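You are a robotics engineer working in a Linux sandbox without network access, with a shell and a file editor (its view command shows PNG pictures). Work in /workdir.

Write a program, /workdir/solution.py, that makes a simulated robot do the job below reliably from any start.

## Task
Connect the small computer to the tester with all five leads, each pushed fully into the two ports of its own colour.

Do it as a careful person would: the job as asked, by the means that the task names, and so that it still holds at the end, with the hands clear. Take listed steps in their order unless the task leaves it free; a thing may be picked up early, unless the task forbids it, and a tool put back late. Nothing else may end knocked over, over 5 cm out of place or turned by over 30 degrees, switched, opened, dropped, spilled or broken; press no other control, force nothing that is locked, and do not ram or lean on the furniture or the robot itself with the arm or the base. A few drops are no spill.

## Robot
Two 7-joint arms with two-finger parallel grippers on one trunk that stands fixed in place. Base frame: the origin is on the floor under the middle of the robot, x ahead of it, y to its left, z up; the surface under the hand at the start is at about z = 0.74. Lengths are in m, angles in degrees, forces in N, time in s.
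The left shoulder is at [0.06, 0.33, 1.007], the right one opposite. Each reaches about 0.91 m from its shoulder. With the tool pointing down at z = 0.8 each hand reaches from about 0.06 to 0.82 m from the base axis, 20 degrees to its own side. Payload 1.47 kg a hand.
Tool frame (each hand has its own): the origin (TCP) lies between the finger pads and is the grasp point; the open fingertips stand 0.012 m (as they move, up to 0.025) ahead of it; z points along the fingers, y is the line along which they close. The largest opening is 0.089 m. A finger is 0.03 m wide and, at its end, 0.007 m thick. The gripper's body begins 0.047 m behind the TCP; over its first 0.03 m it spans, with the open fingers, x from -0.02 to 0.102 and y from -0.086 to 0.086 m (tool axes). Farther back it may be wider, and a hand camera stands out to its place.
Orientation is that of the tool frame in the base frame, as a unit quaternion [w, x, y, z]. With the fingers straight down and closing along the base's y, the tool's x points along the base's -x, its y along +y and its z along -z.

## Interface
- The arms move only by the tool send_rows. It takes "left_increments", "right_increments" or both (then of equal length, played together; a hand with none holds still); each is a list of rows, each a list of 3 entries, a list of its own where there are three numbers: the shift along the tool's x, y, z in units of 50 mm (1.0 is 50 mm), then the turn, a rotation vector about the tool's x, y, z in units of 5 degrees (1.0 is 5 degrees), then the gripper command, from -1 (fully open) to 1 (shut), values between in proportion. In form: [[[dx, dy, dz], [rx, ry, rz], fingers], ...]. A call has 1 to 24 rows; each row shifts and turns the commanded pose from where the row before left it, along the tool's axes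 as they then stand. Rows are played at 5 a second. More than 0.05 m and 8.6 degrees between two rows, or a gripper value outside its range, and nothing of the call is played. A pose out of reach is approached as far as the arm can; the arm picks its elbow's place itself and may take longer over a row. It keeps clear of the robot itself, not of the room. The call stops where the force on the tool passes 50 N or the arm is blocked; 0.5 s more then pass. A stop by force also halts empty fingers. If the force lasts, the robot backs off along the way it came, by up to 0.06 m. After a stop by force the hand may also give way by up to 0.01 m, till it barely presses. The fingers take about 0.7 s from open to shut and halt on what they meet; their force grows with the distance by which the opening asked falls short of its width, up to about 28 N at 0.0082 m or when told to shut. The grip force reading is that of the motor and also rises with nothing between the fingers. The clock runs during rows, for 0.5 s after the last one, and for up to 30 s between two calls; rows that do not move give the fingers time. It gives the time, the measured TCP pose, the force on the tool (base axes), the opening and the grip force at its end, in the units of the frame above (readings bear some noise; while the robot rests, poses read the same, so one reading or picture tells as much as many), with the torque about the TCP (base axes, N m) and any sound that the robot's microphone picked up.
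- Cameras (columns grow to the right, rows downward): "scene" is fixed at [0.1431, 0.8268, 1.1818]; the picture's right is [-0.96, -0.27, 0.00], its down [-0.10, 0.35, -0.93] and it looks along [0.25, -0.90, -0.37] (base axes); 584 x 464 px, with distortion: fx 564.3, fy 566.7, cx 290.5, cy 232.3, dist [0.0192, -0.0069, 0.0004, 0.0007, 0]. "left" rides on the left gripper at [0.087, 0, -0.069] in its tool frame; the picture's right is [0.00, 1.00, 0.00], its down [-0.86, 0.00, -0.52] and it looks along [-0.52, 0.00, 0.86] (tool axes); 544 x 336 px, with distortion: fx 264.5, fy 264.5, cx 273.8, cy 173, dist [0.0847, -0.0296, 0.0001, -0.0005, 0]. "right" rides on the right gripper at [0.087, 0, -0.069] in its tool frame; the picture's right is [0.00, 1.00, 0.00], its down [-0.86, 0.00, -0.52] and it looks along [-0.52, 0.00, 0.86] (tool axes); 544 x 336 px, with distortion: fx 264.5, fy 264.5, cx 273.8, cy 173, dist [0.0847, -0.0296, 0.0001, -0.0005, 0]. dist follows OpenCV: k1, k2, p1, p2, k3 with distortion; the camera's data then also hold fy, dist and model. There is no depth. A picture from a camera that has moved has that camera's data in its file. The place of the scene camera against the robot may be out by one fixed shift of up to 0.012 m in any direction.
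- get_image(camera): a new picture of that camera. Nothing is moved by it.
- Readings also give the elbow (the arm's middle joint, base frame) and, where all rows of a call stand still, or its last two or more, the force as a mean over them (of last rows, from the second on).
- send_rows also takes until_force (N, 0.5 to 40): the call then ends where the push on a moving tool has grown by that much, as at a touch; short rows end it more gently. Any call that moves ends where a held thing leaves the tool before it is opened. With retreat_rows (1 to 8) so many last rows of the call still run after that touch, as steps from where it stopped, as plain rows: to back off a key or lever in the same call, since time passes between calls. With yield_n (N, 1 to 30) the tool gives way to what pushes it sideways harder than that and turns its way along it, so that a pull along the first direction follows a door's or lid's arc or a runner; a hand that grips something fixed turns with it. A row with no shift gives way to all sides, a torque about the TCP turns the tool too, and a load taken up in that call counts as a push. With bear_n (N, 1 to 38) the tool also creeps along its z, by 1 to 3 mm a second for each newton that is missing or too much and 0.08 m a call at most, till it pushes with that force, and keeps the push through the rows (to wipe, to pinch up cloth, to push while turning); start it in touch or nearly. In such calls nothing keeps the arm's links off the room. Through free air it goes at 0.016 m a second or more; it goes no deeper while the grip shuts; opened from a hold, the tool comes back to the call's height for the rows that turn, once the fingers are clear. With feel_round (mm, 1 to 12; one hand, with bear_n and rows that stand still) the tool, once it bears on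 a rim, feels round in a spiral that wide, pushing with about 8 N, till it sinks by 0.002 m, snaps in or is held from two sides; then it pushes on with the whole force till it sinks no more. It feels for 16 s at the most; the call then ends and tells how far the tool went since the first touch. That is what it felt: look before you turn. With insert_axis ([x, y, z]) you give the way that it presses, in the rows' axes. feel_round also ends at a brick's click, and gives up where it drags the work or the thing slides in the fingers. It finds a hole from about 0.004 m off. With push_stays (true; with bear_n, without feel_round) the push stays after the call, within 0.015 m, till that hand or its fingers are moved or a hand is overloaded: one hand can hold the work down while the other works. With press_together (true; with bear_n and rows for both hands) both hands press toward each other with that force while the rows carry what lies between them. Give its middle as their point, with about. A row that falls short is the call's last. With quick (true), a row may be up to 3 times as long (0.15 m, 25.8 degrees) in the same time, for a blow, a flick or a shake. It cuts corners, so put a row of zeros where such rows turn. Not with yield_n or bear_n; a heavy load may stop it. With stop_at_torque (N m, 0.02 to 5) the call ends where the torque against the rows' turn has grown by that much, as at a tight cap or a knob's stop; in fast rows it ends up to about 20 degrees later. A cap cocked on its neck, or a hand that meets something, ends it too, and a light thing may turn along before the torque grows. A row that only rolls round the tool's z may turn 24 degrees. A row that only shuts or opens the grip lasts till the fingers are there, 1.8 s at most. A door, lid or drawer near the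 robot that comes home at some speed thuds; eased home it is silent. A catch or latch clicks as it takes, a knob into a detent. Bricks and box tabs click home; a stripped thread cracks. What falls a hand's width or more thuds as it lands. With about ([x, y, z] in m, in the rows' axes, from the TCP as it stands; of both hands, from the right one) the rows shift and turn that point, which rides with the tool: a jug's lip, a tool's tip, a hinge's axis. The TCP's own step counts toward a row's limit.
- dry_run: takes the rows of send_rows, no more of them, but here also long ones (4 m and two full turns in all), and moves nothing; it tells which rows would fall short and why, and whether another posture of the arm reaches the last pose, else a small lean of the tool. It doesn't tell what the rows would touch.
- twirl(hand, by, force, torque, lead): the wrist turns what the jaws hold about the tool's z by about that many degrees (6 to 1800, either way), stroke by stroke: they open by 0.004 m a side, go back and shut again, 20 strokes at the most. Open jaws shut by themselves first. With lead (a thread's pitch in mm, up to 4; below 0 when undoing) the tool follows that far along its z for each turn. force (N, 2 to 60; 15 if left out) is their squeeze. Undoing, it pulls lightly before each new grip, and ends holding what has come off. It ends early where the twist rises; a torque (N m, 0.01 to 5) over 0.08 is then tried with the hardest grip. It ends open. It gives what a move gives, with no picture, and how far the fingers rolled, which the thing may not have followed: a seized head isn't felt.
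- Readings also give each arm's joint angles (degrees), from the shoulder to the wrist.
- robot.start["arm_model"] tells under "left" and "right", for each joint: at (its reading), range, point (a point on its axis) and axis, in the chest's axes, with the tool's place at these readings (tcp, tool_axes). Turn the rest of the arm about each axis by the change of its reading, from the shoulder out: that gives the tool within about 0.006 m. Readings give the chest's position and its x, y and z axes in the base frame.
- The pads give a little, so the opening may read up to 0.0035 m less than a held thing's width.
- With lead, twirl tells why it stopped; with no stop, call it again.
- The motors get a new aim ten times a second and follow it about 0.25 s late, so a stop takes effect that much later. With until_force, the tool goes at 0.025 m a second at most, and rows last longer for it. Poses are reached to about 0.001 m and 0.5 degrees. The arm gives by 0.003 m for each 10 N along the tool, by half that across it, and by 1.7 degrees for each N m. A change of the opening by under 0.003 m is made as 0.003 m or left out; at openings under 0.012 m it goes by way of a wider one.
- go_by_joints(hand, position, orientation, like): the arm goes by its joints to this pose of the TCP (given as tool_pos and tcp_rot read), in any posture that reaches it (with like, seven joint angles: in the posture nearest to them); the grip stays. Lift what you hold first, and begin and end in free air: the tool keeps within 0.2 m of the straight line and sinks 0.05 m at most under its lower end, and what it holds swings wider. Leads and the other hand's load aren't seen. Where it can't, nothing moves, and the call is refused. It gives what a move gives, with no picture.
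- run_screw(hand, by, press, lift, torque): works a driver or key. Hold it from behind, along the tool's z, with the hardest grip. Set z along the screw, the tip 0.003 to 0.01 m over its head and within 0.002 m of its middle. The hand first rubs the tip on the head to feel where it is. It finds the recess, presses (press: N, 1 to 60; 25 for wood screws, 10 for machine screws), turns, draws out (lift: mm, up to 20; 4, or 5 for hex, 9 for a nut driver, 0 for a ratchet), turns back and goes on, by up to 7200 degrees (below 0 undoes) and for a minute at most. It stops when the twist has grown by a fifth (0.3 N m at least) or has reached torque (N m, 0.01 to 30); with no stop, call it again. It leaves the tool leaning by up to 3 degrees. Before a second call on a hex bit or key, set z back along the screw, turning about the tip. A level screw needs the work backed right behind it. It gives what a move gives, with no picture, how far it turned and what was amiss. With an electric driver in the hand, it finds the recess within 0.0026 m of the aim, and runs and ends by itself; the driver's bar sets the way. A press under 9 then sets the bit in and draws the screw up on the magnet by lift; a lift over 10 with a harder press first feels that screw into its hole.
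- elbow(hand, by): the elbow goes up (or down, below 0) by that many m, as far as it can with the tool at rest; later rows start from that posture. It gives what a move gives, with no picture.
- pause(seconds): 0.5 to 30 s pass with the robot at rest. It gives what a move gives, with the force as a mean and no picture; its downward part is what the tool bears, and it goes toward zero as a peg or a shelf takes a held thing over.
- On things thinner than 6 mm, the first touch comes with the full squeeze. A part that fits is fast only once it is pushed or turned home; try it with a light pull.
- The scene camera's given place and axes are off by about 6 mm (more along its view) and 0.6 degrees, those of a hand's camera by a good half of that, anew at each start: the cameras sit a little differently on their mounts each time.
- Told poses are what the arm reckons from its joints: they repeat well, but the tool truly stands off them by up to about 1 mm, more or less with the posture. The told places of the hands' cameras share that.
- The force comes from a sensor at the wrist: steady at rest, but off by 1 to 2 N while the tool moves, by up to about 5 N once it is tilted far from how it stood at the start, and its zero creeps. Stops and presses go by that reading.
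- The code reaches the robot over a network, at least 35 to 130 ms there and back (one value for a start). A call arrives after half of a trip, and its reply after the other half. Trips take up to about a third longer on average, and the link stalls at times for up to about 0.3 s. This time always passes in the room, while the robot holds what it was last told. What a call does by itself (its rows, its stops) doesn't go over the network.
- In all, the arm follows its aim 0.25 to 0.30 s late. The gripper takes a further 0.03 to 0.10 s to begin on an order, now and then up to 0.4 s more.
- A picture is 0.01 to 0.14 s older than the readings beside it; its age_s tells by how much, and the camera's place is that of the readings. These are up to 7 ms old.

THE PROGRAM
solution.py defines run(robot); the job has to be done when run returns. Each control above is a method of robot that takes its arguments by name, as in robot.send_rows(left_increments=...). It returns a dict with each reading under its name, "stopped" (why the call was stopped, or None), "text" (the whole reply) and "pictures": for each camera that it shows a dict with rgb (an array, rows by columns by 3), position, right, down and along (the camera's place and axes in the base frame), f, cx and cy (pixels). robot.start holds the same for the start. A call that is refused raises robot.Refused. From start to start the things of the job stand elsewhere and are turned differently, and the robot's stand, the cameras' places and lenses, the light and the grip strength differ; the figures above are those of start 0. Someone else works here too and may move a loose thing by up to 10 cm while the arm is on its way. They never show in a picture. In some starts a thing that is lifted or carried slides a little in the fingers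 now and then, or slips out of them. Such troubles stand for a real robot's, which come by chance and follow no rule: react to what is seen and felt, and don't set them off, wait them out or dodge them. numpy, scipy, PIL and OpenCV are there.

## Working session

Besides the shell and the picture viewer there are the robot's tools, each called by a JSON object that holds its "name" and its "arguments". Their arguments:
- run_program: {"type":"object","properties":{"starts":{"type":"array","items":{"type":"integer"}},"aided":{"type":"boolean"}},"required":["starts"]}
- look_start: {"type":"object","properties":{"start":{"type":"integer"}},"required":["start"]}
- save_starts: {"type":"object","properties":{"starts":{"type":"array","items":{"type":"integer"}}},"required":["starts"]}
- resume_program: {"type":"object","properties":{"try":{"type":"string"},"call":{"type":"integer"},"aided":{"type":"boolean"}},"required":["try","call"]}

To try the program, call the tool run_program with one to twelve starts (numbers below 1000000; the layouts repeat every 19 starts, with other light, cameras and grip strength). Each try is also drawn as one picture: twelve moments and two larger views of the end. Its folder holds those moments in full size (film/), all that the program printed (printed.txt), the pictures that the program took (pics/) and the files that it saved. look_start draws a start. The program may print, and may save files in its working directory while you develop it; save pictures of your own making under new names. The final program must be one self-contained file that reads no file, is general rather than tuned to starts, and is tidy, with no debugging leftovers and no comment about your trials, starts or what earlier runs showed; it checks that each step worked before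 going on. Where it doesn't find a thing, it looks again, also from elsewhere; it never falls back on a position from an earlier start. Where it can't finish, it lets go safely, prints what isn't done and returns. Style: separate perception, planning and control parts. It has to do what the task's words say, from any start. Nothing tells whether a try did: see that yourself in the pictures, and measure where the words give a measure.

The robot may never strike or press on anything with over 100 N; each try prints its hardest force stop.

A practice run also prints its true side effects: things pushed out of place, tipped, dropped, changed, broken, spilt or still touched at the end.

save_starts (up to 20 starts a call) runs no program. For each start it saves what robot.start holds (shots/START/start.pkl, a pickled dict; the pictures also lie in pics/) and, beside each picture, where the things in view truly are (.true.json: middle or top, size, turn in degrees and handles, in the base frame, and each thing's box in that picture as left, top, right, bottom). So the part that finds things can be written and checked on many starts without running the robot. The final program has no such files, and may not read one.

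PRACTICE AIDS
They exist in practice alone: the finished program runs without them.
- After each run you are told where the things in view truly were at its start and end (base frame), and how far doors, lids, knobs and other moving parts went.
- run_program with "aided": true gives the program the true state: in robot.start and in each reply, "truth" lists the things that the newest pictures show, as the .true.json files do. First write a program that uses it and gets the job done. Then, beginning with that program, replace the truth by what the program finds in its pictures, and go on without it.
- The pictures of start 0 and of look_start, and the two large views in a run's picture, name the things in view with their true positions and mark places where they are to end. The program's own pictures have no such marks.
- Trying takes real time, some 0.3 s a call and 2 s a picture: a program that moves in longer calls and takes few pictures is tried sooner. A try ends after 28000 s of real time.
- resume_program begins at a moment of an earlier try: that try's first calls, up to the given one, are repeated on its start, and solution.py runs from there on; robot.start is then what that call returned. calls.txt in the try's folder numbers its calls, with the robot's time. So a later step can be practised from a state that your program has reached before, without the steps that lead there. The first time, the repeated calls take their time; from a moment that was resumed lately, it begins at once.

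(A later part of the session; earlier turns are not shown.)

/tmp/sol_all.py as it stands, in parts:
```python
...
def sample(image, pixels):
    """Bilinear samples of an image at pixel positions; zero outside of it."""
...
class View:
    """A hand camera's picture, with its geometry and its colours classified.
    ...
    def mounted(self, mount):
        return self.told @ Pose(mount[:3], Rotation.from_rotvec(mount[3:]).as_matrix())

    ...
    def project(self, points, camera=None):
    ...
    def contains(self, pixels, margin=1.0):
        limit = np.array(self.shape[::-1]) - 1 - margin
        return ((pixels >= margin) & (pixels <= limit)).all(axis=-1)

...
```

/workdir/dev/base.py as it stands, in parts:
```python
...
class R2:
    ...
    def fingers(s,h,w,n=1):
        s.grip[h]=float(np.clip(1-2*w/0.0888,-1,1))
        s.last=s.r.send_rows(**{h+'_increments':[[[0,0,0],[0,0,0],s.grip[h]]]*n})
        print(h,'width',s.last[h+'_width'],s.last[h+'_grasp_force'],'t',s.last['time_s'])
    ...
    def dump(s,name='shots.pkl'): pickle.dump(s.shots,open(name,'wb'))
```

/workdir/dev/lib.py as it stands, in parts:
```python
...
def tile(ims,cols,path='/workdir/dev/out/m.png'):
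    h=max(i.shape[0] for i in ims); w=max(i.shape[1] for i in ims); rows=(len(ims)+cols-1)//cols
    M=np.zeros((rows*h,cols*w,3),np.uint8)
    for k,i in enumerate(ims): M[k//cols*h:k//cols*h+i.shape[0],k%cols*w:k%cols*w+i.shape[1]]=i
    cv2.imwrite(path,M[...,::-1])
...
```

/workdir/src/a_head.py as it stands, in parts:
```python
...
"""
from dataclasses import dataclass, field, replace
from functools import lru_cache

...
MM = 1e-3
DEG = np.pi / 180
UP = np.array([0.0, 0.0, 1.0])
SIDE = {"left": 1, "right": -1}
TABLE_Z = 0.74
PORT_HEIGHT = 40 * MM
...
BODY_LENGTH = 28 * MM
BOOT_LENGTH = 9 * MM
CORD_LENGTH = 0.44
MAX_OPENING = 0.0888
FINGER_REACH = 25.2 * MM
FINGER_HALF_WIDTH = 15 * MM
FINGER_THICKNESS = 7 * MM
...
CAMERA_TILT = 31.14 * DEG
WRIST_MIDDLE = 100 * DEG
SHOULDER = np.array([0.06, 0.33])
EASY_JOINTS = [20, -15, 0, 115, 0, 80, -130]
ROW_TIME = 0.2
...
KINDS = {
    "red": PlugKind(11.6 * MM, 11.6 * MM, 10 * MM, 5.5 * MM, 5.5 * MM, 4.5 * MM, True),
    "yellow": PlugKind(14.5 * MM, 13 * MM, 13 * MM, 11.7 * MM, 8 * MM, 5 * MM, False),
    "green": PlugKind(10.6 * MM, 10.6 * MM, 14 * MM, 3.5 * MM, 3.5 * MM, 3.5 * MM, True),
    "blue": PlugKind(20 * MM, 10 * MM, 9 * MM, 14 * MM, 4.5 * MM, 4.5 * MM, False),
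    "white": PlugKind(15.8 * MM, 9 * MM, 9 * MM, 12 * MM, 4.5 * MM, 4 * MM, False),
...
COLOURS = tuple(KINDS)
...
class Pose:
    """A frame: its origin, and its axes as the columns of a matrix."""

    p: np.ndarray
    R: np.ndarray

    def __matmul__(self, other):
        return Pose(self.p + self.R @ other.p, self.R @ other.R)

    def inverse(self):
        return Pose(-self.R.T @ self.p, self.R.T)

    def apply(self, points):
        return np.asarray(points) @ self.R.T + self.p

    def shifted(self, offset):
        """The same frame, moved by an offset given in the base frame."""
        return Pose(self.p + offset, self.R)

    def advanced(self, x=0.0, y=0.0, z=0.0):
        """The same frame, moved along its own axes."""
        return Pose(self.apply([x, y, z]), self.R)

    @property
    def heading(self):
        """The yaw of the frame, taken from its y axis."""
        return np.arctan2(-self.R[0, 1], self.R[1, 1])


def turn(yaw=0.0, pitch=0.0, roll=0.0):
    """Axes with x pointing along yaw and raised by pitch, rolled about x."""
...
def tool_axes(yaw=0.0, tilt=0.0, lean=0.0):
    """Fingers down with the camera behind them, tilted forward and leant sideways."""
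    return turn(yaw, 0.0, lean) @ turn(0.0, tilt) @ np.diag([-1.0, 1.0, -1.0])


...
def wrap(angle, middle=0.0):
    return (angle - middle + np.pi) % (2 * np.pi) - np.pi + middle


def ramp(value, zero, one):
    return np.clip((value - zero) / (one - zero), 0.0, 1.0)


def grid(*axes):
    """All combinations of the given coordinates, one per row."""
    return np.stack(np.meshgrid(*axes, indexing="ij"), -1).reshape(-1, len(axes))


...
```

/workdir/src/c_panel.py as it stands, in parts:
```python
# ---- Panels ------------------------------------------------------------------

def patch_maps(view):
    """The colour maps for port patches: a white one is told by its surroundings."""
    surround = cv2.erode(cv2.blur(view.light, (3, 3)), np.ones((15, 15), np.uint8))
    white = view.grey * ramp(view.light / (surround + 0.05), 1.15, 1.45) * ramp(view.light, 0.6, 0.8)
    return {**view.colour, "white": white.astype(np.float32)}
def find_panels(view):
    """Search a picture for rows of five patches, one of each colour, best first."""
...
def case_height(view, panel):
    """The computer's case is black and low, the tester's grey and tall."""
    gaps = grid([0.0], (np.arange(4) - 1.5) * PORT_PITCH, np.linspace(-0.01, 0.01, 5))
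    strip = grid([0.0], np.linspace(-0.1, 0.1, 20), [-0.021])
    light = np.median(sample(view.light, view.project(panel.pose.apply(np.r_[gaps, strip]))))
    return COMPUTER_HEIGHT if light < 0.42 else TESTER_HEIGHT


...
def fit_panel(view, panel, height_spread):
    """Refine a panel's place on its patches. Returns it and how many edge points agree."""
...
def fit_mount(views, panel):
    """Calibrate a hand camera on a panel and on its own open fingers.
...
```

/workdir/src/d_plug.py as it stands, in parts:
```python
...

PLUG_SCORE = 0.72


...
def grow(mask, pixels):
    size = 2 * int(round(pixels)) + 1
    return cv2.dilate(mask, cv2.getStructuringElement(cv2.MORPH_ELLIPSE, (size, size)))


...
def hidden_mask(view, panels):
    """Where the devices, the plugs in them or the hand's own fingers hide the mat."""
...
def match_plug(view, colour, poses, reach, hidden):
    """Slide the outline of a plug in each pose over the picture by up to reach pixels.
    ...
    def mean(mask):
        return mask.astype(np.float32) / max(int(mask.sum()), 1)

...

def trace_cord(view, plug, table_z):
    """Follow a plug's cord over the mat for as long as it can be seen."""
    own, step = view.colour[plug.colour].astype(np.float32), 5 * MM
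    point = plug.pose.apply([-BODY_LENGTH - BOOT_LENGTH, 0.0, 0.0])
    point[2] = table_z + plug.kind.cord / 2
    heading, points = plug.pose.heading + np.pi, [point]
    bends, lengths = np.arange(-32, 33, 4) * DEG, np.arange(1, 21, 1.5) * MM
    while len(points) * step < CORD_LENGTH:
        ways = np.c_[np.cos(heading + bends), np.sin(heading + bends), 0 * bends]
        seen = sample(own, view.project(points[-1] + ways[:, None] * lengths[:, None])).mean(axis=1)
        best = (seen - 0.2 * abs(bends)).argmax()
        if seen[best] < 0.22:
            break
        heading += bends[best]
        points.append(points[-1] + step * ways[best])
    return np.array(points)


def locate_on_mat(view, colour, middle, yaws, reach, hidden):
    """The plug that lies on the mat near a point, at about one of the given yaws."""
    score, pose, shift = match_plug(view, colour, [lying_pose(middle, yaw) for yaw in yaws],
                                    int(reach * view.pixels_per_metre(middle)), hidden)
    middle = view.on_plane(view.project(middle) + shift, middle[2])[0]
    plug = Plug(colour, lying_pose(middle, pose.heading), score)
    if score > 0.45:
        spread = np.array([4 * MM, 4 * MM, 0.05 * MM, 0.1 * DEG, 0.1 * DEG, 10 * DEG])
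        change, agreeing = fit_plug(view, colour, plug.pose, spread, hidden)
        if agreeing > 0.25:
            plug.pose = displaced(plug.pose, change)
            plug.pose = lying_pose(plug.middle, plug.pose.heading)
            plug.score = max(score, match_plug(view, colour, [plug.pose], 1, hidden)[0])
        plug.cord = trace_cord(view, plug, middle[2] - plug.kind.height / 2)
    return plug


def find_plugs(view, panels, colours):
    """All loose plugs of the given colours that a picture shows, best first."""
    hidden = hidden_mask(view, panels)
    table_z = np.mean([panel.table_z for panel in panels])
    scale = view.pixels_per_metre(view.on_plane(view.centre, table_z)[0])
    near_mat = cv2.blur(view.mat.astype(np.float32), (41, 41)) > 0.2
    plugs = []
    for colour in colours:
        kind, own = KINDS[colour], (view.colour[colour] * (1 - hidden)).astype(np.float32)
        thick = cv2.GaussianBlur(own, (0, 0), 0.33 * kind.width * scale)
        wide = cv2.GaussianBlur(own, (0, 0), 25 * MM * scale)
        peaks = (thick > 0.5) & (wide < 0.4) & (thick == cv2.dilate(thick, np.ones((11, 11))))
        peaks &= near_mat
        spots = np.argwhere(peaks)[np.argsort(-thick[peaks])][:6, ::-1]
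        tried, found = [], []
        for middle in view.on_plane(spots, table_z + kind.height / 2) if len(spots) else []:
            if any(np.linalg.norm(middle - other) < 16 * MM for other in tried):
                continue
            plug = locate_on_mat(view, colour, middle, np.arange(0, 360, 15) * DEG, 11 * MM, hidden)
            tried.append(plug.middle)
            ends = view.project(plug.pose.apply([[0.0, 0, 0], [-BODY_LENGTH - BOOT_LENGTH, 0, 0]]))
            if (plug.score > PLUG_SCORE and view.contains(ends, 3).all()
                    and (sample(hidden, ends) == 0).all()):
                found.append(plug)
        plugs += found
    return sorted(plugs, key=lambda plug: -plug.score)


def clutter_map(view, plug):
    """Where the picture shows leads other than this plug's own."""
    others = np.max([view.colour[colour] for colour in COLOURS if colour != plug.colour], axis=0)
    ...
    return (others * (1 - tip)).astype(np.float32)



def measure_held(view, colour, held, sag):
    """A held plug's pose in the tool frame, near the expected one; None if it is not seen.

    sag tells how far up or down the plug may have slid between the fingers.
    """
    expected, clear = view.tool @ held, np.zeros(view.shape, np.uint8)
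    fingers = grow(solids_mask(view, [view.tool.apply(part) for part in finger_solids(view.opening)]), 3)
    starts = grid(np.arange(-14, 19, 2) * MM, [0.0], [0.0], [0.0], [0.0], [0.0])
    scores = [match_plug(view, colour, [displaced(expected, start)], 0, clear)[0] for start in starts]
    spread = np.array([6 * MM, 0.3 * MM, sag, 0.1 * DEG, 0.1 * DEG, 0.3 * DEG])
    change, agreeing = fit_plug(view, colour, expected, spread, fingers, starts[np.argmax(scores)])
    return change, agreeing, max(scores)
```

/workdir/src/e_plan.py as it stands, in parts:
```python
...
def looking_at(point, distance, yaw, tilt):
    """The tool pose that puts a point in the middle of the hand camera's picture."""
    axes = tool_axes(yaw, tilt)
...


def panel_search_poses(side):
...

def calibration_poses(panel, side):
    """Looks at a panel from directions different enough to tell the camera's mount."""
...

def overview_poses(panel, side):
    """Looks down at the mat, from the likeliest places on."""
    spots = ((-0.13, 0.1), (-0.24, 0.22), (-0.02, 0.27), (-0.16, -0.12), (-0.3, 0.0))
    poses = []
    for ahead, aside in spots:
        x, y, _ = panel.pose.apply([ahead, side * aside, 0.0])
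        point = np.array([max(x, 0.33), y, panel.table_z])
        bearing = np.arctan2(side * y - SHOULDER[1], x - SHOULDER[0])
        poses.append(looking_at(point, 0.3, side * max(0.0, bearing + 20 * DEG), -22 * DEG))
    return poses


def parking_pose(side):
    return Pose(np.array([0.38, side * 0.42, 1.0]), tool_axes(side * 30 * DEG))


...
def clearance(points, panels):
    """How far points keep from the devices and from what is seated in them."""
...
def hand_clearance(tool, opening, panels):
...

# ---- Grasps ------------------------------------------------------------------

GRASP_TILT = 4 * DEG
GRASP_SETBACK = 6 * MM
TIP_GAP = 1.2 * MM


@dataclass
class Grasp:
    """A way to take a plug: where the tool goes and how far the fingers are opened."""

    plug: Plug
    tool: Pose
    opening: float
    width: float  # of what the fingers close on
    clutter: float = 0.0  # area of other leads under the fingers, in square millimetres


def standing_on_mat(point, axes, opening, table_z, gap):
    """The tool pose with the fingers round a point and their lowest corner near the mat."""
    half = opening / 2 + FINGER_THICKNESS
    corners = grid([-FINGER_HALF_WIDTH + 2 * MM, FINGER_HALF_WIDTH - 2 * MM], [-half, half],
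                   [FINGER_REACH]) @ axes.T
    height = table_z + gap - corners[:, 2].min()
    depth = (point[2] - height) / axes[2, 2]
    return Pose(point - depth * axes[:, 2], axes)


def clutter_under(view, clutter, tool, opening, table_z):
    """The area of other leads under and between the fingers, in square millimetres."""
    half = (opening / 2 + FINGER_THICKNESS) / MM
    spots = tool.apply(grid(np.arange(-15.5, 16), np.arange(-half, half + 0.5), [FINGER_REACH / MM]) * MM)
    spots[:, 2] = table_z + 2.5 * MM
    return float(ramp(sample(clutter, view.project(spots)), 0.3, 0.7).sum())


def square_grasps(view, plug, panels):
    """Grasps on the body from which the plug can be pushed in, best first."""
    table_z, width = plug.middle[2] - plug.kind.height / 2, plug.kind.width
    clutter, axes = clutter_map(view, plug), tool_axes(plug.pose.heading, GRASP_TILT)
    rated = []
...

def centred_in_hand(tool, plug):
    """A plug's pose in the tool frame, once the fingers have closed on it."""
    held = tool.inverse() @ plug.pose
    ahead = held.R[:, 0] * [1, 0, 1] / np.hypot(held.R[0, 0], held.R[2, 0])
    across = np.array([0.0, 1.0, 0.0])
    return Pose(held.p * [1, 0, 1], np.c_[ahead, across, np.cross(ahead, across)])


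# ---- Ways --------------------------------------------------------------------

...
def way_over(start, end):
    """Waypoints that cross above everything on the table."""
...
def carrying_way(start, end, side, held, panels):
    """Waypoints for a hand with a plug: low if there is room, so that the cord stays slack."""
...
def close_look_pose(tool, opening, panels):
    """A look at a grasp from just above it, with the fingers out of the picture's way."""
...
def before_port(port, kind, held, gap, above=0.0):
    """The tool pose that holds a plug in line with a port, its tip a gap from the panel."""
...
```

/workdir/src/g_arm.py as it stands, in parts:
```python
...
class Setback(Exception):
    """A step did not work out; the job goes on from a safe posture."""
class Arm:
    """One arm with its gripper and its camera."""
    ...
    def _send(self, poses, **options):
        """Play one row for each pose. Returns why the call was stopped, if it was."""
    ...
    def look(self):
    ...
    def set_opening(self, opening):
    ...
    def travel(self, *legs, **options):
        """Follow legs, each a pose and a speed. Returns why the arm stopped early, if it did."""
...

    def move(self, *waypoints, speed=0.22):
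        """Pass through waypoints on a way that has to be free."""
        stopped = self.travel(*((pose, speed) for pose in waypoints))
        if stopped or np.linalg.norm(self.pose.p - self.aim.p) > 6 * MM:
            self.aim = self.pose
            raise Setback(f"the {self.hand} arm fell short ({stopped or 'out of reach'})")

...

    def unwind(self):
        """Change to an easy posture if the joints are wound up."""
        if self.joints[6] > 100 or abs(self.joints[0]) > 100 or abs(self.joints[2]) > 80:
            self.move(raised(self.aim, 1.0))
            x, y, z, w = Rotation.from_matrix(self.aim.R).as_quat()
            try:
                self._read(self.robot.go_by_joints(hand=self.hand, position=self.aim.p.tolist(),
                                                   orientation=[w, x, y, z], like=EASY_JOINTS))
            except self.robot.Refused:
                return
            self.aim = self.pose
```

View /workdir/start0/pics/000_scene.png

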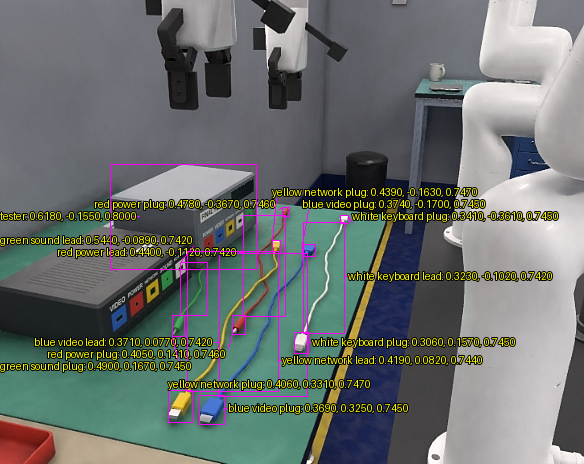

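```bash
cd /workdir && cp -r src /tmp/src_old && python - <<'E'
import re
s=open('src/a_head.py').read()
s=s.replace("WRIST_MIDDLE = 100 * DEG\nSHOULDER = np.array([0.06, 0.33])\n","WRIST_MIDDLE = 110 * DEG\n")
s=s.replace("from dataclasses import dataclass, field, replace\n","from collections import Counter\nfrom copy import copy\nfrom dataclasses import dataclass, field, replace\n")
s=s.replace('''    @property
    def table_z(self):
        return self.place[2] - PORT_HEIGHT

''','')
open('src/a_head.py','w').write(s)

s=open('src/d_plug.py').read()
s=s.replace("PLUG_SCORE = 0.72\n","LIKELY_SCORE, SURE_SCORE = 0.55, 0.85\n")
s=s.replace("def trace_cord(view, plug, table_z):","def trace_cord(view, plug):").replace("point[2] = table_z + plug.kind.cord / 2","point[2] = TABLE_Z + plug.kind.cord / 2")
s=s.replace("trace_cord(view, plug, middle[2] - plug.kind.height / 2)","trace_cord(view, plug)")
s=s.replace("    table_z = np.mean([panel.table_z for panel in panels])\n","").replace("table_z","TABLE_Z").replace("plug.score > PLUG_SCORE","plug.score > LIKELY_SCORE")
s=s[:s.index("\n\ndef measure_held")]
s+='''
def room_map(views, colour, panels, cells):
    """How far each cell of a level grid is from anything but bare mat and the given lead."""
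    blocked, seen = np.zeros(cells.shape[:2], bool), np.zeros(cells.shape[:2], bool)
    for view in views:
        pixels = view.project(cells)
        shown = view.contains(pixels, 2) & (sample(hidden_mask(view, panels), pixels) == 0)
        free = np.maximum(view.mat, grow((view.colour[colour] > 0.3).astype(np.uint8), 3))
        others = np.max([view.colour[other] for other in COLOURS if other != colour], axis=0)
        blocked |= shown & (sample((free - others).astype(np.float32), pixels) < 0.1)
        seen |= shown
    spacing = np.linalg.norm(cells[0, 1] - cells[0, 0])
    return cv2.distanceTransform((seen & ~blocked).astype(np.uint8), cv2.DIST_L2, 3) * spacing


def shaded(view):
    """The view with white allowed to look grey, as it does in the shade of the hand."""
    view = copy(view)
    view.colour = {**view.colour, "white": view.grey * ramp(view.light, 0.45, 0.7)}
    return view


def slide_along(view, colour, expected, offsets):
    """How far along its own axis a plug is from the expected pose, and how well it shows."""
    view, nothing = shaded(view), np.zeros(view.shape, np.uint8)
    scores = [match_plug(view, colour, [expected.advanced(x=offset)], 1, nothing)[0]
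              for offset in offsets]
    return offsets[np.argmax(scores)], max(scores)
'''
open('src/d_plug.py','w').write(s)

s=open('src/c_panel.py').read()
s=s.rstrip('\n')+'''


def track_panel(view, panel):
    """The place of a known panel, searched for anew if it has been moved; None if unseen."""
    place, agreeing = fit_panel(view, panel, 1 * MM)
    if agreeing < PANEL_EDGES or np.linalg.norm(place[:2] - panel.place[:2]) > 5 * MM:
        fits = [fit_panel(view, found, 1 * MM) for found in find_panels(view)
                if found.colours == panel.colours]
        place, agreeing = max(fits + [(place, agreeing)], key=lambda fit: fit[1])
    return on_table(place) if agreeing >= PANEL_EDGES else None


def on_table(place):
    """A fitted place with the height that the ports have on the table."""
    return np.array([place[0], place[1], TABLE_Z + PORT_HEIGHT, place[3]])


'''
s=s.replace("# ---- Panels ------------------------------------------------------------------\n\n","# ---- Panels ------------------------------------------------------------------\n\nPANEL_EDGES = 25\n\n\n")
open('src/c_panel.py','w').write(s)

s=open('src/e_plan.py').read()
a=s.index("def overview_poses"); b=s.index("def parking_pose")
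s=s[:a]+'''def survey_poses(panel, side):
    """Looks down at the mat, from the likeliest places on."""
    spots = ((-0.13, 0.06), (-0.13, 0.28), (-0.13, -0.16), (-0.24, 0.16), (-0.02, 0.2))
    points = panel.pose.apply([[ahead, side * aside, -PORT_HEIGHT] for ahead, aside in spots])
    points[:, 0] = np.maximum(points[:, 0], 0.33)
    return [looking_at(point, 0.3, side * 90 * DEG, -22 * DEG) for point in points]


def inspection_poses(panel, side):
    """Looks at the plugs in a panel, steeply enough to tell how deep they sit."""
    return [looking_at(panel.pose.apply([-0.02, side * aside, 0.0]), 0.24,
                       panel.place[3] + side * yaw * DEG, tilt * DEG)
            for aside, yaw, tilt in ((0.0, 0, -12), (0.03, 30, -5), (-0.03, -30, -5))]


'''+s[b:]
a=s.index("# ---- Grasps"); b=s.index("def centred_in_hand")
s=s[:a]+'''# ---- Grasps ------------------------------------------------------------------

GRASP_TILT = 4 * DEG
GRASP_SETBACK = 6 * MM
TIP_GAP = 1.2 * MM
RAKE_STROKE = 65 * MM
RETRY_COST = 40


@dataclass
class Grasp:
    """A way to get at a plug: the fingers land on the mat, then slide along it.

    A "square" grasp holds the body so that the plug can be pushed in, a "pinch"
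    holds the body or the cord in any way, and a "rake" draws the cord away
    from a wall with shut fingers.
    """

    plug: Plug
    style: str
    landing: Pose
    opening: float
    cost: float
    slide: np.ndarray = field(default_factory=lambda: np.zeros(3))

    @property
    def tool(self):
        return self.landing.shifted(self.slide)


def standing_on_mat(point, axes, opening, gap):
    """The tool pose with the fingers round a point and their lowest corner near the mat."""
    half = opening / 2 + FINGER_THICKNESS
    corners = grid([-FINGER_HALF_WIDTH + 2 * MM, FINGER_HALF_WIDTH - 2 * MM], [-half, half],
                   [FINGER_REACH]) @ axes.T
    height = TABLE_Z + gap - corners[:, 2].min()
    depth = (point[2] - height) / axes[2, 2]
    return Pose(point - depth * axes[:, 2], axes)


def clutter_cost(view, clutter, tool, opening, ahead=0.0):
    """The area of other leads in the way: it counts most between the fingers.

    ahead is how far the plug sticks out in front of them.
    """
    half = opening / 2 + FINGER_THICKNESS
    spots = grid(np.arange(-FINGER_HALF_WIDTH - ahead, FINGER_HALF_WIDTH + MM / 2, MM),
                 np.arange(-half, half + MM / 2, MM), [FINGER_REACH])
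    inner, beside = abs(spots[:, 1]) < opening / 2, spots[:, 0] >= -FINGER_HALF_WIDTH
    weights = np.where(beside, np.where(inner, 2.0, 0.5), 0.5 * inner)
    points = tool.apply(spots) * [1, 1, 0] + UP * (TABLE_Z + 3 * MM)
    return float(weights @ ramp(sample(clutter, view.project(points)), 0.3, 0.7))


def square_pose(plug, opening, back=0.0, aside=0.0):
    point = plug.pose.apply([-FINGER_HALF_WIDTH - GRASP_SETBACK - back, aside, 0.0])
    return standing_on_mat(point, tool_axes(plug.pose.heading, GRASP_TILT), opening, TIP_GAP)


def square_grasps(view, clutter, plug):
    """Straight down on the body, or from beyond the tip, sweeping crossing cords back."""
    sticks_out = GRASP_SETBACK + plug.kind.tip_length
    for slack, aside in ((4, 0), (3, 0), (2, 0), (3, 1.2), (3, -1.2)):
        opening = plug.kind.width + 2 * slack * MM
        for back in (0, 2, 4):
            tool = square_pose(plug, opening, back * MM, aside * MM)
            cost = clutter_cost(view, clutter, tool, opening, sticks_out)
            yield Grasp(plug, "square", tool, opening, cost + 4 * back + 3 * (4 - slack + abs(aside)))
    opening = plug.kind.width + 7 * MM
    for sweep in np.arange(12, 61, 6) * MM:
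        landing, slide = square_pose(plug, opening, -sweep), -sweep * plug.pose.R[:, 0]
        cost = clutter_cost(view, clutter, landing, opening, max(sticks_out - sweep, 0.0))
        yield Grasp(plug, "square", landing, opening, cost + 15 + 0.25 * sweep / MM, slide)


def cord_stretches(plug):
    """Stretches of a plug's cord as long as a finger is wide: distance, points and heading."""
    for k in range(3, len(plug.cord) - 3):
        points = plug.cord[k - 3:k + 4]
        x, y, _ = points[0] - points[-1]
        yield k * 5 * MM, points, np.arctan2(y, x)


def pinches(view, clutter, plug):
    """The body with the hand the other way round, or the cord, the nearer the better."""
    opening = plug.kind.width + 8 * MM
    axes = tool_axes(plug.pose.heading + np.pi, GRASP_TILT)
    tool = standing_on_mat(plug.middle, axes, opening, TIP_GAP)
    yield Grasp(plug, "pinch", tool, opening, 45 + clutter_cost(view, clutter, tool, opening))
    opening = plug.kind.cord + 9 * MM
    for distance, points, heading in cord_stretches(plug):
        for flip in (0, 1):
            axes = tool_axes(heading + flip * np.pi)
            tool = standing_on_mat(points.mean(axis=0), axes, opening, -1.5 * MM)
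            cost = clutter_cost(view, clutter, tool, opening)
            yield Grasp(plug, "pinch", tool, opening, 40 + 0.6 * distance / MM + 25 * flip + cost)


def rakes(view, clutter, plug, panels):
    """Shut fingers, leaning away from a wall, set down between it and the cord."""
    for distance, points, heading in list(cord_stretches(plug))[:6]:
        for skew, lean, gap in grid([0, -12, 12], [25, 33, 41], [6, 4.5]):
            yaw = heading + skew * DEG
            across = turn(yaw)[:, 1]
            sign = max((1, -1), key=lambda s: clearance(points + s * 0.02 * across, panels))
            out, middle = sign * across, points.mean(axis=0)
            edge = middle + (((points - middle) @ out).min() - gap * MM) * out
            axes = tool_axes(yaw, 0.0, -sign * lean * DEG)
            low_edge = axes @ [0.0, sign * FINGER_THICKNESS, FINGER_REACH]
            landing = Pose(edge * [1, 1, 0] + UP * (TABLE_Z + 0.5 * MM) - low_edge, axes)
            cost = 0.5 * clutter_cost(view, clutter, landing, 0.0) + 0.4 * (lean + abs(skew)) - 3 * gap
            yield Grasp(plug, "rake", landing, 0.0, 80 + 0.4 * distance / MM + cost, RAKE_STROKE * out)


def cheapest(grasps, panels, tries):
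    """The best of the grasps that leave room for the hand; styles tried before cost more."""
    for grasp in sorted(grasps, key=lambda grasp: grasp.cost + RETRY_COST * tries[grasp.style]):
        if all(hand_clearance(pose, grasp.opening, panels) > 3 * MM
               for pose in (grasp.landing, grasp.tool)):
            return grasp
    return None


def best_grasp(view, plug, panels, tries):
    clutter = clutter_map(view, plug)
    grasps = [*square_grasps(view, clutter, plug), *pinches(view, clutter, plug)]
    if clearance(plug.cord[:12], panels) < 0.08:
        grasps += rakes(view, clutter, plug, panels)
    return cheapest(grasps, panels, tries)


'''+s[b:]
a=s.index("# ---- Ways")
s=s[:a]+'''# ---- Order and places --------------------------------------------------------

def is_own_end(plug, side, panels):
    """Whether a plug is the end of its lead that belongs on the given side."""
    if any(plug.colour in panel.seated for panel in panels):
        return True
    between_devices = np.mean([panel.place[1] for panel in panels])
    return side * (plug.middle[1] - between_devices + 0.15 * np.sin(plug.pose.heading)) > 0


def in_the_way(points, port, side):
    """How deep points lie in the area that the cords from the inner ports will cover."""
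    local = port.inverse().apply(points)
    return np.minimum(-side * local[..., 1], local[..., 0] + 0.2)


def next_step(grasps, panel, side, moves):
    """Which grasp to make, and whether to seat that plug or only to move it aside.

    The ports are filled from the inner end on, so that no cord runs across an
    empty one. Before that, plugs that the cords would cover are moved outward.
    """
    for grasp in grasps[1:]:
        plug = grasp.plug
        covered = in_the_way(plug.middle, panel.port(plug.colour), side) > 0
        if grasp.style == "square" and covered and moves[plug.colour] < 3:
            return grasp, False
    for grasp in grasps:
        if grasp.style != "square" and (grasp is grasps[0] or moves[grasp.plug.colour] < 3):
            return grasp, False
    return grasps[0], True


def shift_to_clear_spot(views, plug, panel, side, panels):
    """How to shift a plug so that it lies free, with room for the hand and its cord slack."""
    step, xs, ys = 2.5 * MM, np.arange(0.2, 0.75, 2.5 * MM), np.arange(-0.55, 0.55, 2.5 * MM)
    cells = grid(xs, ys, [TABLE_Z + 2 * MM]).reshape(len(xs), len(ys), 3)
    room = room_map(views, plug.colour, panels, cells).astype(np.float32)
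    spots = grid(np.arange(0.29, 0.62, 0.01), np.arange(-0.42, 0.421, 0.01), [plug.middle[2]])
    shifts = spots - plug.middle
    along = spots[:, None] + np.outer([-20 * MM, 0.0, 20 * MM], plug.pose.R[:, 0])
    free = sample(room, (along[..., 1::-1] - [ys[0], xs[0]]) / step).min(axis=1)
    length = np.linalg.norm(shifts, axis=1)
    cost = (length + 8 * np.maximum(28 * MM - free, 0) + 3 * np.maximum(40 * MM - length, 0)
            + 3 * np.maximum(in_the_way(spots, panel.port(plug.colour), side) + 35 * MM, 0))
    for other in panels:
        if plug.colour in other.seated:
            anchor = other.port(plug.colour).apply([-BODY_LENGTH - 4 * BOOT_LENGTH, 0.0, 0.0])
            cost += 20 * np.maximum(np.linalg.norm(spots - anchor, axis=1) - CORD_LENGTH + 0.02, 0)
    opening = plug.kind.width + 8 * MM
    tool = square_pose(plug, opening)
    for shift in shifts[np.argsort(cost)]:
        if (clearance(plug.middle[None] + shift, panels) > 70 * MM
                and hand_clearance(tool.shifted(shift), opening, panels) > 18 * MM):
            return shift
    return np.zeros(3)


'''+s[a:]
s=re.sub(r'\n{4,}','\n\n\n',s)
open('src/e_plan.py','w').write(s)

s=open('src/g_arm.py').read()
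a=s.index("    def move(self"); b=s.index("    def unwind")
s=s[:a]+'''    def move(self, *waypoints, speed=0.22, tolerance=6 * MM, **options):
        """Pass through waypoints on a way that has to be free."""
        stopped = self.travel(*((pose, speed) for pose in waypoints), **options)
        missed = np.linalg.norm(self.pose.p - self.aim.p)
        if missed > 6 * MM:
            self.aim = self.pose
        if stopped or missed > tolerance:
            raise Setback(f"the {self.hand} arm fell short ({stopped or 'out of reach'})")

    def fly(self, pose, **options):
        """Go to a pose, crossing above everything on the table."""
        self.move(*way_over(self.aim, pose), **options)

    def lower(self, pose, start=20 * MM):
        """Come down on a pose along the fingers, gently. Returns how far short a touch ended it."""
        self.move(pose.advanced(z=-start))
        self.travel((pose.advanced(z=-6 * MM), 0.025), (pose, 0.01), until_force=4)
        return (pose.p - self.aim.p) @ pose.R[:, 2]

    def push(self, home, axes, tare):
        """Push toward a pose along the x of axes in small steps, yielding to side forces.

        Returns "home" after the snap, "rim" if the tip does not enter, else "stuck".
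        """
        touched_at = np.inf
        for _ in range(40):
            snapped = "snap" in self.heard
            load = axes.T @ (self.force - tare)
            depth = (self.pose.p - home.p) @ axes[:, 0]
            if -load[0] > 2.5:
                touched_at = min(touched_at, depth)
            if not snapped and -load[0] > 13 and depth - touched_at < 1 * MM:
                return "rim"
            if not snapped and (-load[0] > 21 or depth > 8 * MM):
                break
            step = axes @ [1.2, 0.1 * load[1], 0.2 * load[2]] * MM
            if self._send([self.aim.shifted(step)] * 2):
                break
            if snapped:
                return "home"
        return "stuck"

    def feel_for_hole(self, direction, radius):
        self._send([self.aim] * 4, bear_n=10, feel_round=radius / MM,
                   insert_axis=(self.aim.R.T @ direction).tolist())

    def ease_off(self, tare):
        """Take the load off the arm, so that it does not spring when the fingers open."""
        self.travel((self.aim.shifted((self.force - tare) * 0.4 * MM), 0.04))

'''+s[b:]
open('src/g_arm.py','w').write(s)
E
cat > src/h_job.py <<'E'


class Worker:
    """One arm with the device on its side."""

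    def __init__(self, arm, panel, panels):
        self.arm, self.panel, self.panels, self.side = arm, panel, panels, arm.side
        self.tries = {colour: Counter() for colour in COLOURS}
        self.moves = Counter()
        self.views = []
        self.false_spots = []

    def calibrate(self):
        """Measure the camera's mount and the panel's place together."""
        arm, views = self.arm, []
        arm.opening = MAX_OPENING
        for pose in calibration_poses(self.panel, self.side):
            arm.move(pose, tolerance=0.1)
            arm.robot.tag = "cal"  #DEV
            views.append(arm.look())
        arm.mount, place, share = fit_mount(views, self.panel)
        self.panel.place = on_table(place)
        views[0].camera = views[0].mounted(arm.mount)
        self.panel.height = case_height(views[0], self.panel)
        arm.robot.log.append(dict(tag="mount", hand=arm.hand, mount=arm.mount, share=share))  #DEV

    def park(self):
        self.arm.fly(parking_pose(self.side), tolerance=0.1)

    def connect_all(self):
        """Work until every port is filled or the tries for the empty ones are used up."""
        attempts = Counter()
        while True:
            waiting = [colour for colour in self.panel.colours[::self.side]
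                       if colour not in self.panel.seated and attempts[colour] < 8]
            if not waiting:
                return
            try:
                self.arm.unwind()
                grasps = self.survey(waiting)
                attempts.update(3 * [colour for colour in waiting if colour not in grasps])
                if grasps:
                    grasp, seat = next_step(list(grasps.values()), self.panel, self.side, self.moves)
                    attempts[grasp.plug.colour] += 1
                    self.handle(grasp, seat)
            except Setback as setback:
                print(setback)
                self.let_go()

    def survey(self, colours):
        """Look over the mat. Returns the best grasp for each of the colours that is found."""
        arm, sightings = self.arm, {}
        self.views, arm.opening = [], 0.0
        for pose in survey_poses(self.panel, self.side):
            arm.fly(pose, tolerance=0.1)
            arm.robot.tag = "over"  #DEV
            view = arm.look()
            self.views.append(view)
            for plug in find_plugs(view, self.panels, colours):
                doubted = any(np.linalg.norm(plug.middle - spot) < 15 * MM for spot in self.false_spots)
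                rank = plug.score - 0.2 * doubted - 0.3 * (not is_own_end(plug, self.side, self.panels))
                if plug.colour not in sightings or rank > sightings[plug.colour][0]:
                    sightings[plug.colour] = rank, view, plug
            sure = sum(rank > SURE_SCORE for rank, _, _ in sightings.values())
            if sure == len(colours) and len(self.views) > 1:
                break
        grasps = {colour: best_grasp(*sightings[colour][1:], self.panels, self.tries[colour])
                  for colour in colours if colour in sightings}
        note(self, "survey", len(self.views), [(c[0], round(sightings[c][0], 2), g and g.style[:2], g and round(g.cost)) for c, g in grasps.items()])  #DEV
        return {colour: grasp for colour, grasp in grasps.items() if grasp}

    def handle(self, grasp, seat):
        colour = grasp.plug.colour
        self.tries[colour][grasp.style] += 1
        self.moves[colour] += not seat
        if grasp.style == "square":
            grasp = self.look_closer(grasp)
        note(self, "SEAT" if seat else "MOVE", colour, grasp.style, f"cost {grasp.cost:.0f} slide {np.linalg.norm(grasp.slide) / MM:.0f} at", np.round(grasp.plug.middle[:2] / MM), round(grasp.plug.pose.heading / DEG))  #DEV
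        self.reach(grasp)
        if grasp.style == "rake":
            self.arm.move(self.arm.aim.advanced(z=-40 * MM), speed=0.1)
        else:
            held = self.grip(grasp)
            if not (seat and self.seat(colour, held)):
                self.put_aside(grasp, held)
                if seat:
                    return
        self.tries[colour]["square"] = 0

    def look_closer(self, grasp):
        """Measure a plug from just above it and plan the square grasp anew."""
        arm, plug = self.arm, grasp.plug
        arm.opening = grasp.opening
        arm.fly(close_look_pose(grasp.tool, grasp.opening, self.panels))
        arm.robot.tag = "close " + plug.colour  #DEV
        view = arm.look()
        yaws = plug.pose.heading + np.r_[-20:21:10, 160:201:20] * DEG
        found = locate_on_mat(view, plug.colour, plug.middle, yaws, 12 * MM,
                              hidden_mask(view, self.panels))
        if found.score < LIKELY_SCORE:
            self.false_spots.append(plug.middle)
            raise Setback(f"the {plug.colour} plug is not where it was seen")
        grasp = cheapest(square_grasps(view, clutter_map(view, found), found), self.panels, Counter())
        if grasp is None:
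            raise Setback(f"there is no room for the hand at the {plug.colour} plug")
        return grasp

    def reach(self, grasp):
        """Land the fingers on the mat and slide them to where the grasp ends."""
        arm, above = self.arm, grasp.landing.advanced(z=-0.07)
        if grasp.style == "square" and abs(wrap(arm.aim.heading - above.heading)) < 30 * DEG:
            arm.set_opening(grasp.opening)
            arm.move(above)
        else:
            arm.opening = grasp.opening
            arm.fly(above)
        short = arm.lower(grasp.landing)
        if short > 2 * MM: note(self, f"short {short / MM:.1f}")  #DEV
        if short > 5 * MM:
            raise Setback(f"something is in the way at the {grasp.plug.colour} plug")
        if grasp.slide.any():
            arm.move(arm.aim.shifted(grasp.slide), speed=0.025, until_force=8)

    def grip(self, grasp):
        """Shut the fingers and check what they hold. Returns the plug's pose in the tool frame."""
        arm, plug = self.arm, grasp.plug
        arm.set_opening(0.0)
        if grasp.style == "pinch":
            note(self, f"pinch w {arm.width / MM:.1f}")  #DEV
            if arm.width < 1 * MM:
                raise Setback(f"the fingers missed the {plug.colour} lead")
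            return arm.pose.inverse() @ plug.pose
        if abs(arm.width - plug.kind.width) > 1.2 * MM:
            arm.robot.tag = "bad " + plug.colour; arm.look()  #DEV
            raise Setback(f"the fingers do not hold the {plug.colour} plug squarely ({arm.width / MM:.1f} mm)")
        held = centred_in_hand(arm.pose, plug)
        arm.robot.tag = "G " + plug.colour  #DEV
        view = arm.look()
        arm.robot.log[-1]["held"] = (held.p, held.R)  #DEV
        offset, score = slide_along(view, plug.colour, view.tool @ held, np.arange(-14, 15) * MM)
        if abs(offset) > 2.1 * MM or score < 0.6: note(self, f"G {offset / MM:.0f} {score:.2f}")  #DEV
        return held

    def carry(self, end, held):
        """Carry a plug, giving up if its cord pulls or it leaves the fingers."""
        arm, width = self.arm, self.arm.width
        arm.move(*carrying_way(arm.aim, end, self.side, held, self.panels), speed=0.06, until_force=7)
        if arm.width < width - 1.5 * MM:
            raise Setback("the lead slipped out of the fingers")

    def put_aside(self, grasp, held):
        """Lay a held plug on a clear spot of the mat."""
        shift = shift_to_clear_spot(self.views, grasp.plug, self.panel, self.side, self.panels)
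        note(self, "aside", np.round(shift[:2] / MM))  #DEV
        self.carry(grasp.tool.shifted(shift + UP * 25 * MM), held)
        self.let_go()

    def let_go(self):
        """Set down whatever the fingers hold, open them and rise."""
        arm = self.arm
        if arm.opening == 0 and arm.width > 1 * MM:
            floor = arm.aim.p * [1, 1, 0] + UP * (TABLE_Z + FINGER_REACH + 2.5 * MM)
            arm.travel((Pose(floor, arm.aim.R), 0.025), until_force=4)
            arm.set_opening(arm.width + 8 * MM)
        arm.travel((arm.aim.advanced(z=-30 * MM), 0.08))
        arm.aim = arm.pose

    def sight_port(self, colour):
        self.arm.robot.tag = "AB " + colour  #DEV
        place = track_panel(self.arm.look(), self.panel)
        if place is not None and np.linalg.norm(place[:2] - self.panel.place[:2]) > 2.5 * MM: note(self, "panel moved", (place - self.panel.place) * [1e3, 1e3, 1e3, 57.3])  #DEV
        if place is not None:
            self.panel.place = place
        else: note(self, "panel unseen")  #DEV
        return self.panel.port(colour)

    def seat(self, colour, held):
        """Bring a held plug to its port and push it in. Tells whether it went home."""
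        arm, kind, port = self.arm, KINDS[colour], self.panel.port(colour)
        for gap, above in ((90 * MM, 45 * MM), (50 * MM, 0.0)):
            self.carry(before_port(port, kind, held, gap, above), held)
            port = self.sight_port(colour)
            arm.robot.log[-1]["held"] = (held.p, held.R)  #DEV
        arm.move(before_port(port, kind, held, 25 * MM), speed=0.05)
        if self.push_in(colour, held):
            return True
        arm.move(before_port(port, kind, held, 50 * MM), speed=0.03)
        return False

    def push_in(self, colour, held):
        """Push a held plug into the port ahead of it, and let go once it has snapped in."""
        arm, port = self.arm, self.panel.port(colour)
        home, inward, tare = port @ held.inverse(), port.R[:, 0], arm.force
        near = home.shifted(-inward * (KINDS[colour].tip_length + 3 * MM))
        arm.travel((near, 0.025), (home.shifted(-inward * 6 * MM), 0.012), until_force=8)
        outcome = arm.push(home, port.R, tare)
        for radius in (4 * MM, 7 * MM):
            if outcome == "rim":
                note(self, "rim", port.R.T @ (arm.pose.p - home.p) / MM, port.R.T @ (arm.force - tare))  #DEV
                arm.ease_off(tare)
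                arm.feel_for_hole(inward, radius)
                outcome = arm.push(home, port.R, tare)
        note(self, outcome, np.round(port.R.T @ (arm.pose.p - home.p) / MM, 1), np.round(port.R.T @ (arm.force - tare)))  #DEV
        if outcome != "home":
            return False
        self.panel.seated.add(colour)
        arm.ease_off(tare)
        arm.set_opening(KINDS[colour].width + 7 * MM)
        arm.travel((arm.aim.shifted(-inward * 6 * MM), 0.04),
                   (arm.aim.shifted(UP * 45 * MM - inward * 10 * MM), 0.08))
        arm.aim = arm.pose
        return True

    def inspect(self):
        arm = self.arm
        arm.opening = MAX_OPENING
        for pose in inspection_poses(self.panel, self.side):
            arm.fly(pose, tolerance=0.1)
            arm.robot.tag = "inspect"  #DEV
            view = arm.look()
            arm.robot.log[-1]["panel"] = (self.panel.place, self.panel.colours, self.panel.height, set(self.panel.seated))  #DEV


def find_devices(arms):
    """Look round until both panels are found. Returns them from left to right."""
    panels = []

    def search(view):
        for panel in find_panels(view):
            place, agreeing = fit_panel(view, panel, 5 * MM)
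            known = any(np.linalg.norm(place[:2] - other.place[:2]) < 0.15 for other in panels)
            if agreeing > 35 and not known:
                panels.append(replace(panel, place=place))

    for arm in arms:
        search(arm.first_view)
        arm.unwind()
    for poses in zip(*(panel_search_poses(arm.side) for arm in arms)):
        for arm, pose in zip(arms, poses):
            if len(panels) < 2:
                arm.move(pose, tolerance=0.1)
                arm.robot.tag = "search"  #DEV
                search(arm.look())
    return sorted(panels[:2], key=lambda panel: -panel.place[1])


def run(robot):
    arms = [Arm(robot, hand) for hand in SIDE]
    panels = find_devices(arms)
    workers = [Worker(arm, panel, panels) for arm, panel in zip(arms, panels)]
    workers[0].park()
    workers[1].calibrate()
    workers[1].park()
    workers[0].calibrate()
    robot.log.append(dict(tag="state", panels=[(p.place.copy(), p.colours, p.height) for p in panels], mounts=[a.mount for a in arms]))  #DEV
    for worker in workers:
        worker.connect_all()
        worker.park()
    for worker in workers[::-1]:
        worker.inspect()
        worker.park()
    print("END", robot.last["time_s"], [sorted(set(COLOURS) - p.seated) for p in panels])  #DEV
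E
cat > dev/harness.py <<'E'

# ---- dev harness ----
import pickle, time as _time, traceback
np.set_printoptions(precision=2,suppress=True,linewidth=170)
NOTES=[]
def note(w,*a):
    NOTES.append(f"{REC.n:4d} {REC.last['time_s']:4.0f} {w.arm.hand[0]} "+' '.join(str(x) for x in a).replace('np.float64',''))
_print=print
def print(*a):
    NOTES.append(f"{REC.n:4d} {REC.last['time_s']:4.0f} ! "+' '.join(str(x) for x in a))
class Recorder:
    def __init__(s,robot):
        s._r=robot; s.start=robot.start; s.Refused=robot.Refused; s.log=[]; s.n=0; s.last=robot.start; s.tag=''; s.calls=[]
    def __getattr__(s,name):
        f=getattr(s._r,name)
        def call(**k):
            r=f(**k); s.n+=1
            if name=='get_image':
                s.log.append(dict(n=s.n,cam=k['camera'],tag=s.tag,picture=r['pictures'][k['camera']],truth=r.get('truth'),
                    readings={a:b for a,b in s.last.items() if a not in('pictures','truth','arm_model')}))
            else:
                s.last=r; s.calls.append((s.n,name,k,{a:b for a,b in r.items() if a not in('pictures','truth','arm_model')}))
                h=[l for l in r['text'].splitlines() if l.startswith('heard') and 'snap' not in l]
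                if h: print(h)
            return r
        return call
REC=None
_run=run
def run(robot):
    global REC
    REC=Recorder(robot)
    try: _run(REC)
    except Exception: print(traceback.format_exc()); _print(traceback.format_exc()[-600:])
    finally:
        pickle.dump(REC.log,open('log.pkl','wb')); pickle.dump(REC.calls,open('calls.pkl','wb')); open('notes.txt','w').write('\n'.join(NOTES)+'\n')
        _print(sum(' ! ' in n for n in NOTES)-1,'setbacks;',NOTES[-1][:200])
E
dev/build.sh && cd dev && cat > p1.py <<'E'
from lib import *
D=pickle.load(open('out/over.pkl','rb'))
for st,(ps,vs) in sorted(D.items()):
    for p in ps: p.place=on_table(p.place)
    for side,p in zip((1,-1),ps):
        views=[View(pic,m,0.0) for h,pic,m,T in vs if SIDE[h]==side]; S={}; t=time.time()
        for v in views:
            for q in find_plugs(v,ps,COLOURS):
                r=q.score-0.3*(not is_own_end(q,side,ps))
                if q.colour not in S or r>S[q.colour][0]: S[q.colour]=r,v,q
        t1=time.time(); out=[]; G=[]
        for c in p.colours[::side]:
            if c not in S: out.append(c[0]+':none'); continue
            g=best_grasp(*S[c][1:],ps,Counter())
            if g: G.append(g)
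            out.append(f"{c[0]}{S[c][0]:.2f}:"+(f"{g.style[:2]}{g.cost:.0f}"+('~' if g.style=='square' and g.slide.any() else '') if g else 'NO'))
        t2=time.time(); g,seat=next_step(G,p,side,Counter())
        sh=shift_to_clear_spot(views,g.plug,p,side,ps)
        print(st,side,*out,'|',g.plug.colour,seat,np.round(sh[:2]/MM),f'{t1-t:.1f} {t2-t1:.1f} {time.time()-t2:.1f}')
E
python p1.py
```

```text
0 1 w0.99:sq0 g1.10:ra78 y1.12:sq0 r1.08:sq0 b1.11:sq0 | red False [44. 84.] 1.7 0.2 0.0
0 -1 r1.02:sq0 b1.14:sq0 y1.09:sq0 w1.07:sq0 g0.58:ra83 | green False [-244. -118.] 1.3 0.2 0.0
1 1 w0.96:sq0 g1.11:sq0 y1.13:sq0 r1.11:sq31~ b1.11:sq10 | white True [63. 27.] 1.7 0.1 0.0
1 -1 r1.09:sq0 b1.08:pi76 y1.12:sq78 w1.03:sq0 g1.11:NO | blue False [-50.  -3.] 1.6 0.2 0.0
2 1 w0.97:sq0 g1.11:NO y1.05:pi76 r1.04:sq0 b1.12:sq0 | blue False [-1. 75.] 1.5 0.2 0.0
2 -1 r1.03:pi67 b1.12:sq0 y1.10:sq0 w1.02:sq0 g1.07:ra78 | red False [-48. -10.] 1.7 0.1 0.0
3 1 w1.00:sq0 g1.10:sq0 y1.07:pi45 r1.05:sq0 b1.11:sq0 | yellow False [-35. -23.] 1.7 0.1 0.0
3 -1 r1.11:sq5 b1.12:sq0 y1.12:sq0 w1.11:sq0 g1.14:sq0 | yellow False [  2. -90.] 1.9 0.1 0.0
4 1 w1.00:sq0 g1.09:ra78 y1.09:sq0 r1.08:ra78 b1.11:sq0 | green False [-49.   3.] 1.7 0.2 0.0
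4 -1 r1.03:sq0 b1.12:sq33 y1.07:NO w1.06:sq0 g1.06:ra80 | green False [-47. -16.] 1.9 0.2 0.0
5 1 w1.03:pi61 g1.04:sq0 y1.13:sq0 r1.02:pi67 b1.12:sq0 | white False [34. 21.] 1.8 0.2 0.0
5 -1 r1.05:sq0 b1.09:sq0 y1.11:sq79 w1.08:sq0 g1.12:ra78 | green False [-56. -60.] 1.4 0.2 0.0
6 1 w1.04:sq0 g1.06:pi45 y1.10:sq0 r1.07:sq0 b1.09:sq0 | red False [-28.  67.] 1.4 0.2 0.0
6 -1 r1.03:sq0 b1.10:sq0 y1.11:sq0 w0.99:sq0 g1.06:ra84 | green False [-102. -123.] 1.3 0.2 0.0
7 1 w1.06:sq0 g1.11:sq0 y1.08:sq0 r1.10:pi52 b1.12:sq0 | red False [ -1. 170.] 1.7 0.2 0.0
7 -1 r1.04:sq0 b1.10:NO y1.13:sq0 w0.99:sq0 g1.11:sq19 | yellow False [-47. -38.] 1.5 0.2 0.0
8 1 w1.01:sq0 g1.11:ra78 y1.12:sq0 r1.09:sq0 b1.11:sq0 | green False [-28.  55.] 1.6 0.2 0.0
8 -1 r0.97:pi58 b1.11:sq0 y1.11:sq0 w0.99:sq0 g1.10:ra78 | red False [-58. -43.] 1.5 0.2 0.0
9 1 w1.04:sq0 g1.08:sq0 y1.13:sq62 r1.04:sq0 b1.11:sq0 | blue False [16. 72.] 1.5 0.2 0.0
9 -1 r1.08:sq0 b1.11:sq0 y1.11:sq0 w0.99:sq0 g1.11:ra78 | green False [-112.  -28.] 1.6 0.2 0.0
10 1 w1.02:sq0 g1.13:sq0 y1.07:sq27~ r1.08:sq0 b1.11:sq16 | blue False [-71.   0.] 1.7 0.1 0.0
10 -1 r1.08:pi58 b1.10:sq0 y1.06:sq0 w1.01:sq0 g1.05:ra78 | red False [-43.  30.] 1.9 0.2 0.0
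11 1 w0.99:sq0 g1.07:sq0 y1.09:sq0 r1.07:sq0 b1.14:sq21~ | blue False [ 1. 75.] 1.6 0.2 0.0
11 -1 r1.08:sq0 b1.12:sq0 y1.09:sq0 w1.02:sq0 g1.14:ra78 | green False [-45. -89.] 1.4 0.2 0.0
12 1 w1.03:sq0 g1.10:pi73 y1.06:pi45 r1.07:sq0 b1.12:sq0 | green False [-40. -28.] 1.5 0.2 0.0
12 -1 r1.06:sq36 b1.11:sq0 y1.08:sq6 w0.97:sq0 g1.07:ra78 | yellow False [-19. -71.] 1.7 0.2 0.0
13 1 w0.99:sq0 g1.15:sq0 y1.08:sq0 r1.10:sq9 b1.13:sq0 | yellow False [-56.  37.] 2.0 0.2 0.0
13 -1 r1.07:sq0 b1.13:sq114~ y1.03:pi45 w1.03:sq0 g1.08:sq0 | yellow False [-50. -18.] 1.6 0.1 0.0
```

```bash
cd /workdir/dev && cat > p2.py <<'E'
from lib import *
D=pickle.load(open('out/over.pkl','rb')); ims=[]
for st,side,c in ((1,-1,'green'),(2,1,'green'),(4,-1,'yellow'),(7,-1,'blue'),(0,-1,'green'),(0,1,'green')):
    ps,vs=D[st]
    for p in ps: p.place=on_table(p.place)
    views=[View(pic,m,0.0) for h,pic,m,T in vs if SIDE[h]==side]
    r,v,q=max([(q.score-0.3*(not is_own_end(q,side,ps)),v,q) for v in views for q in find_plugs(v,ps,[c])],key=lambda x:x[0])
    im=v.rgb.astype(np.uint8).copy()
    for u in v.project(q.cord): cv2.circle(im,tuple(np.round(u).astype(int).tolist()),1,(255,0,255),-1)
    cv2.circle(im,tuple(np.round(v.project(q.middle)).astype(int).tolist()),16,(255,0,255),1)
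    print(st,c,len(q.cord),clearance(q.middle[None],ps),[round(clearance(x[None],ps)/MM) for x in q.cord[::4]])
    ims.append(im[::-1,::-1])
tile(ims,3)
E
python p2.py
```

```text
1 green 25 0.04135838119913962 [19, 0, 6, 14, 21, 27, 31]
2 green 5 0.03082500676891342 [31, 32]
4 yellow 31 0.054067466518023355 [32, 14, 9, 19, 25, 30, 33, 36]
7 blue 6 0.03884885645007585 [41, 40]
0 green 30 0.009955027980304204 [18, 28, 35, 40, 42, 44, 46, 55]
0 green 26 0.05425693304659701 [48, 43, 40, 38, 36, 30, 19]
```

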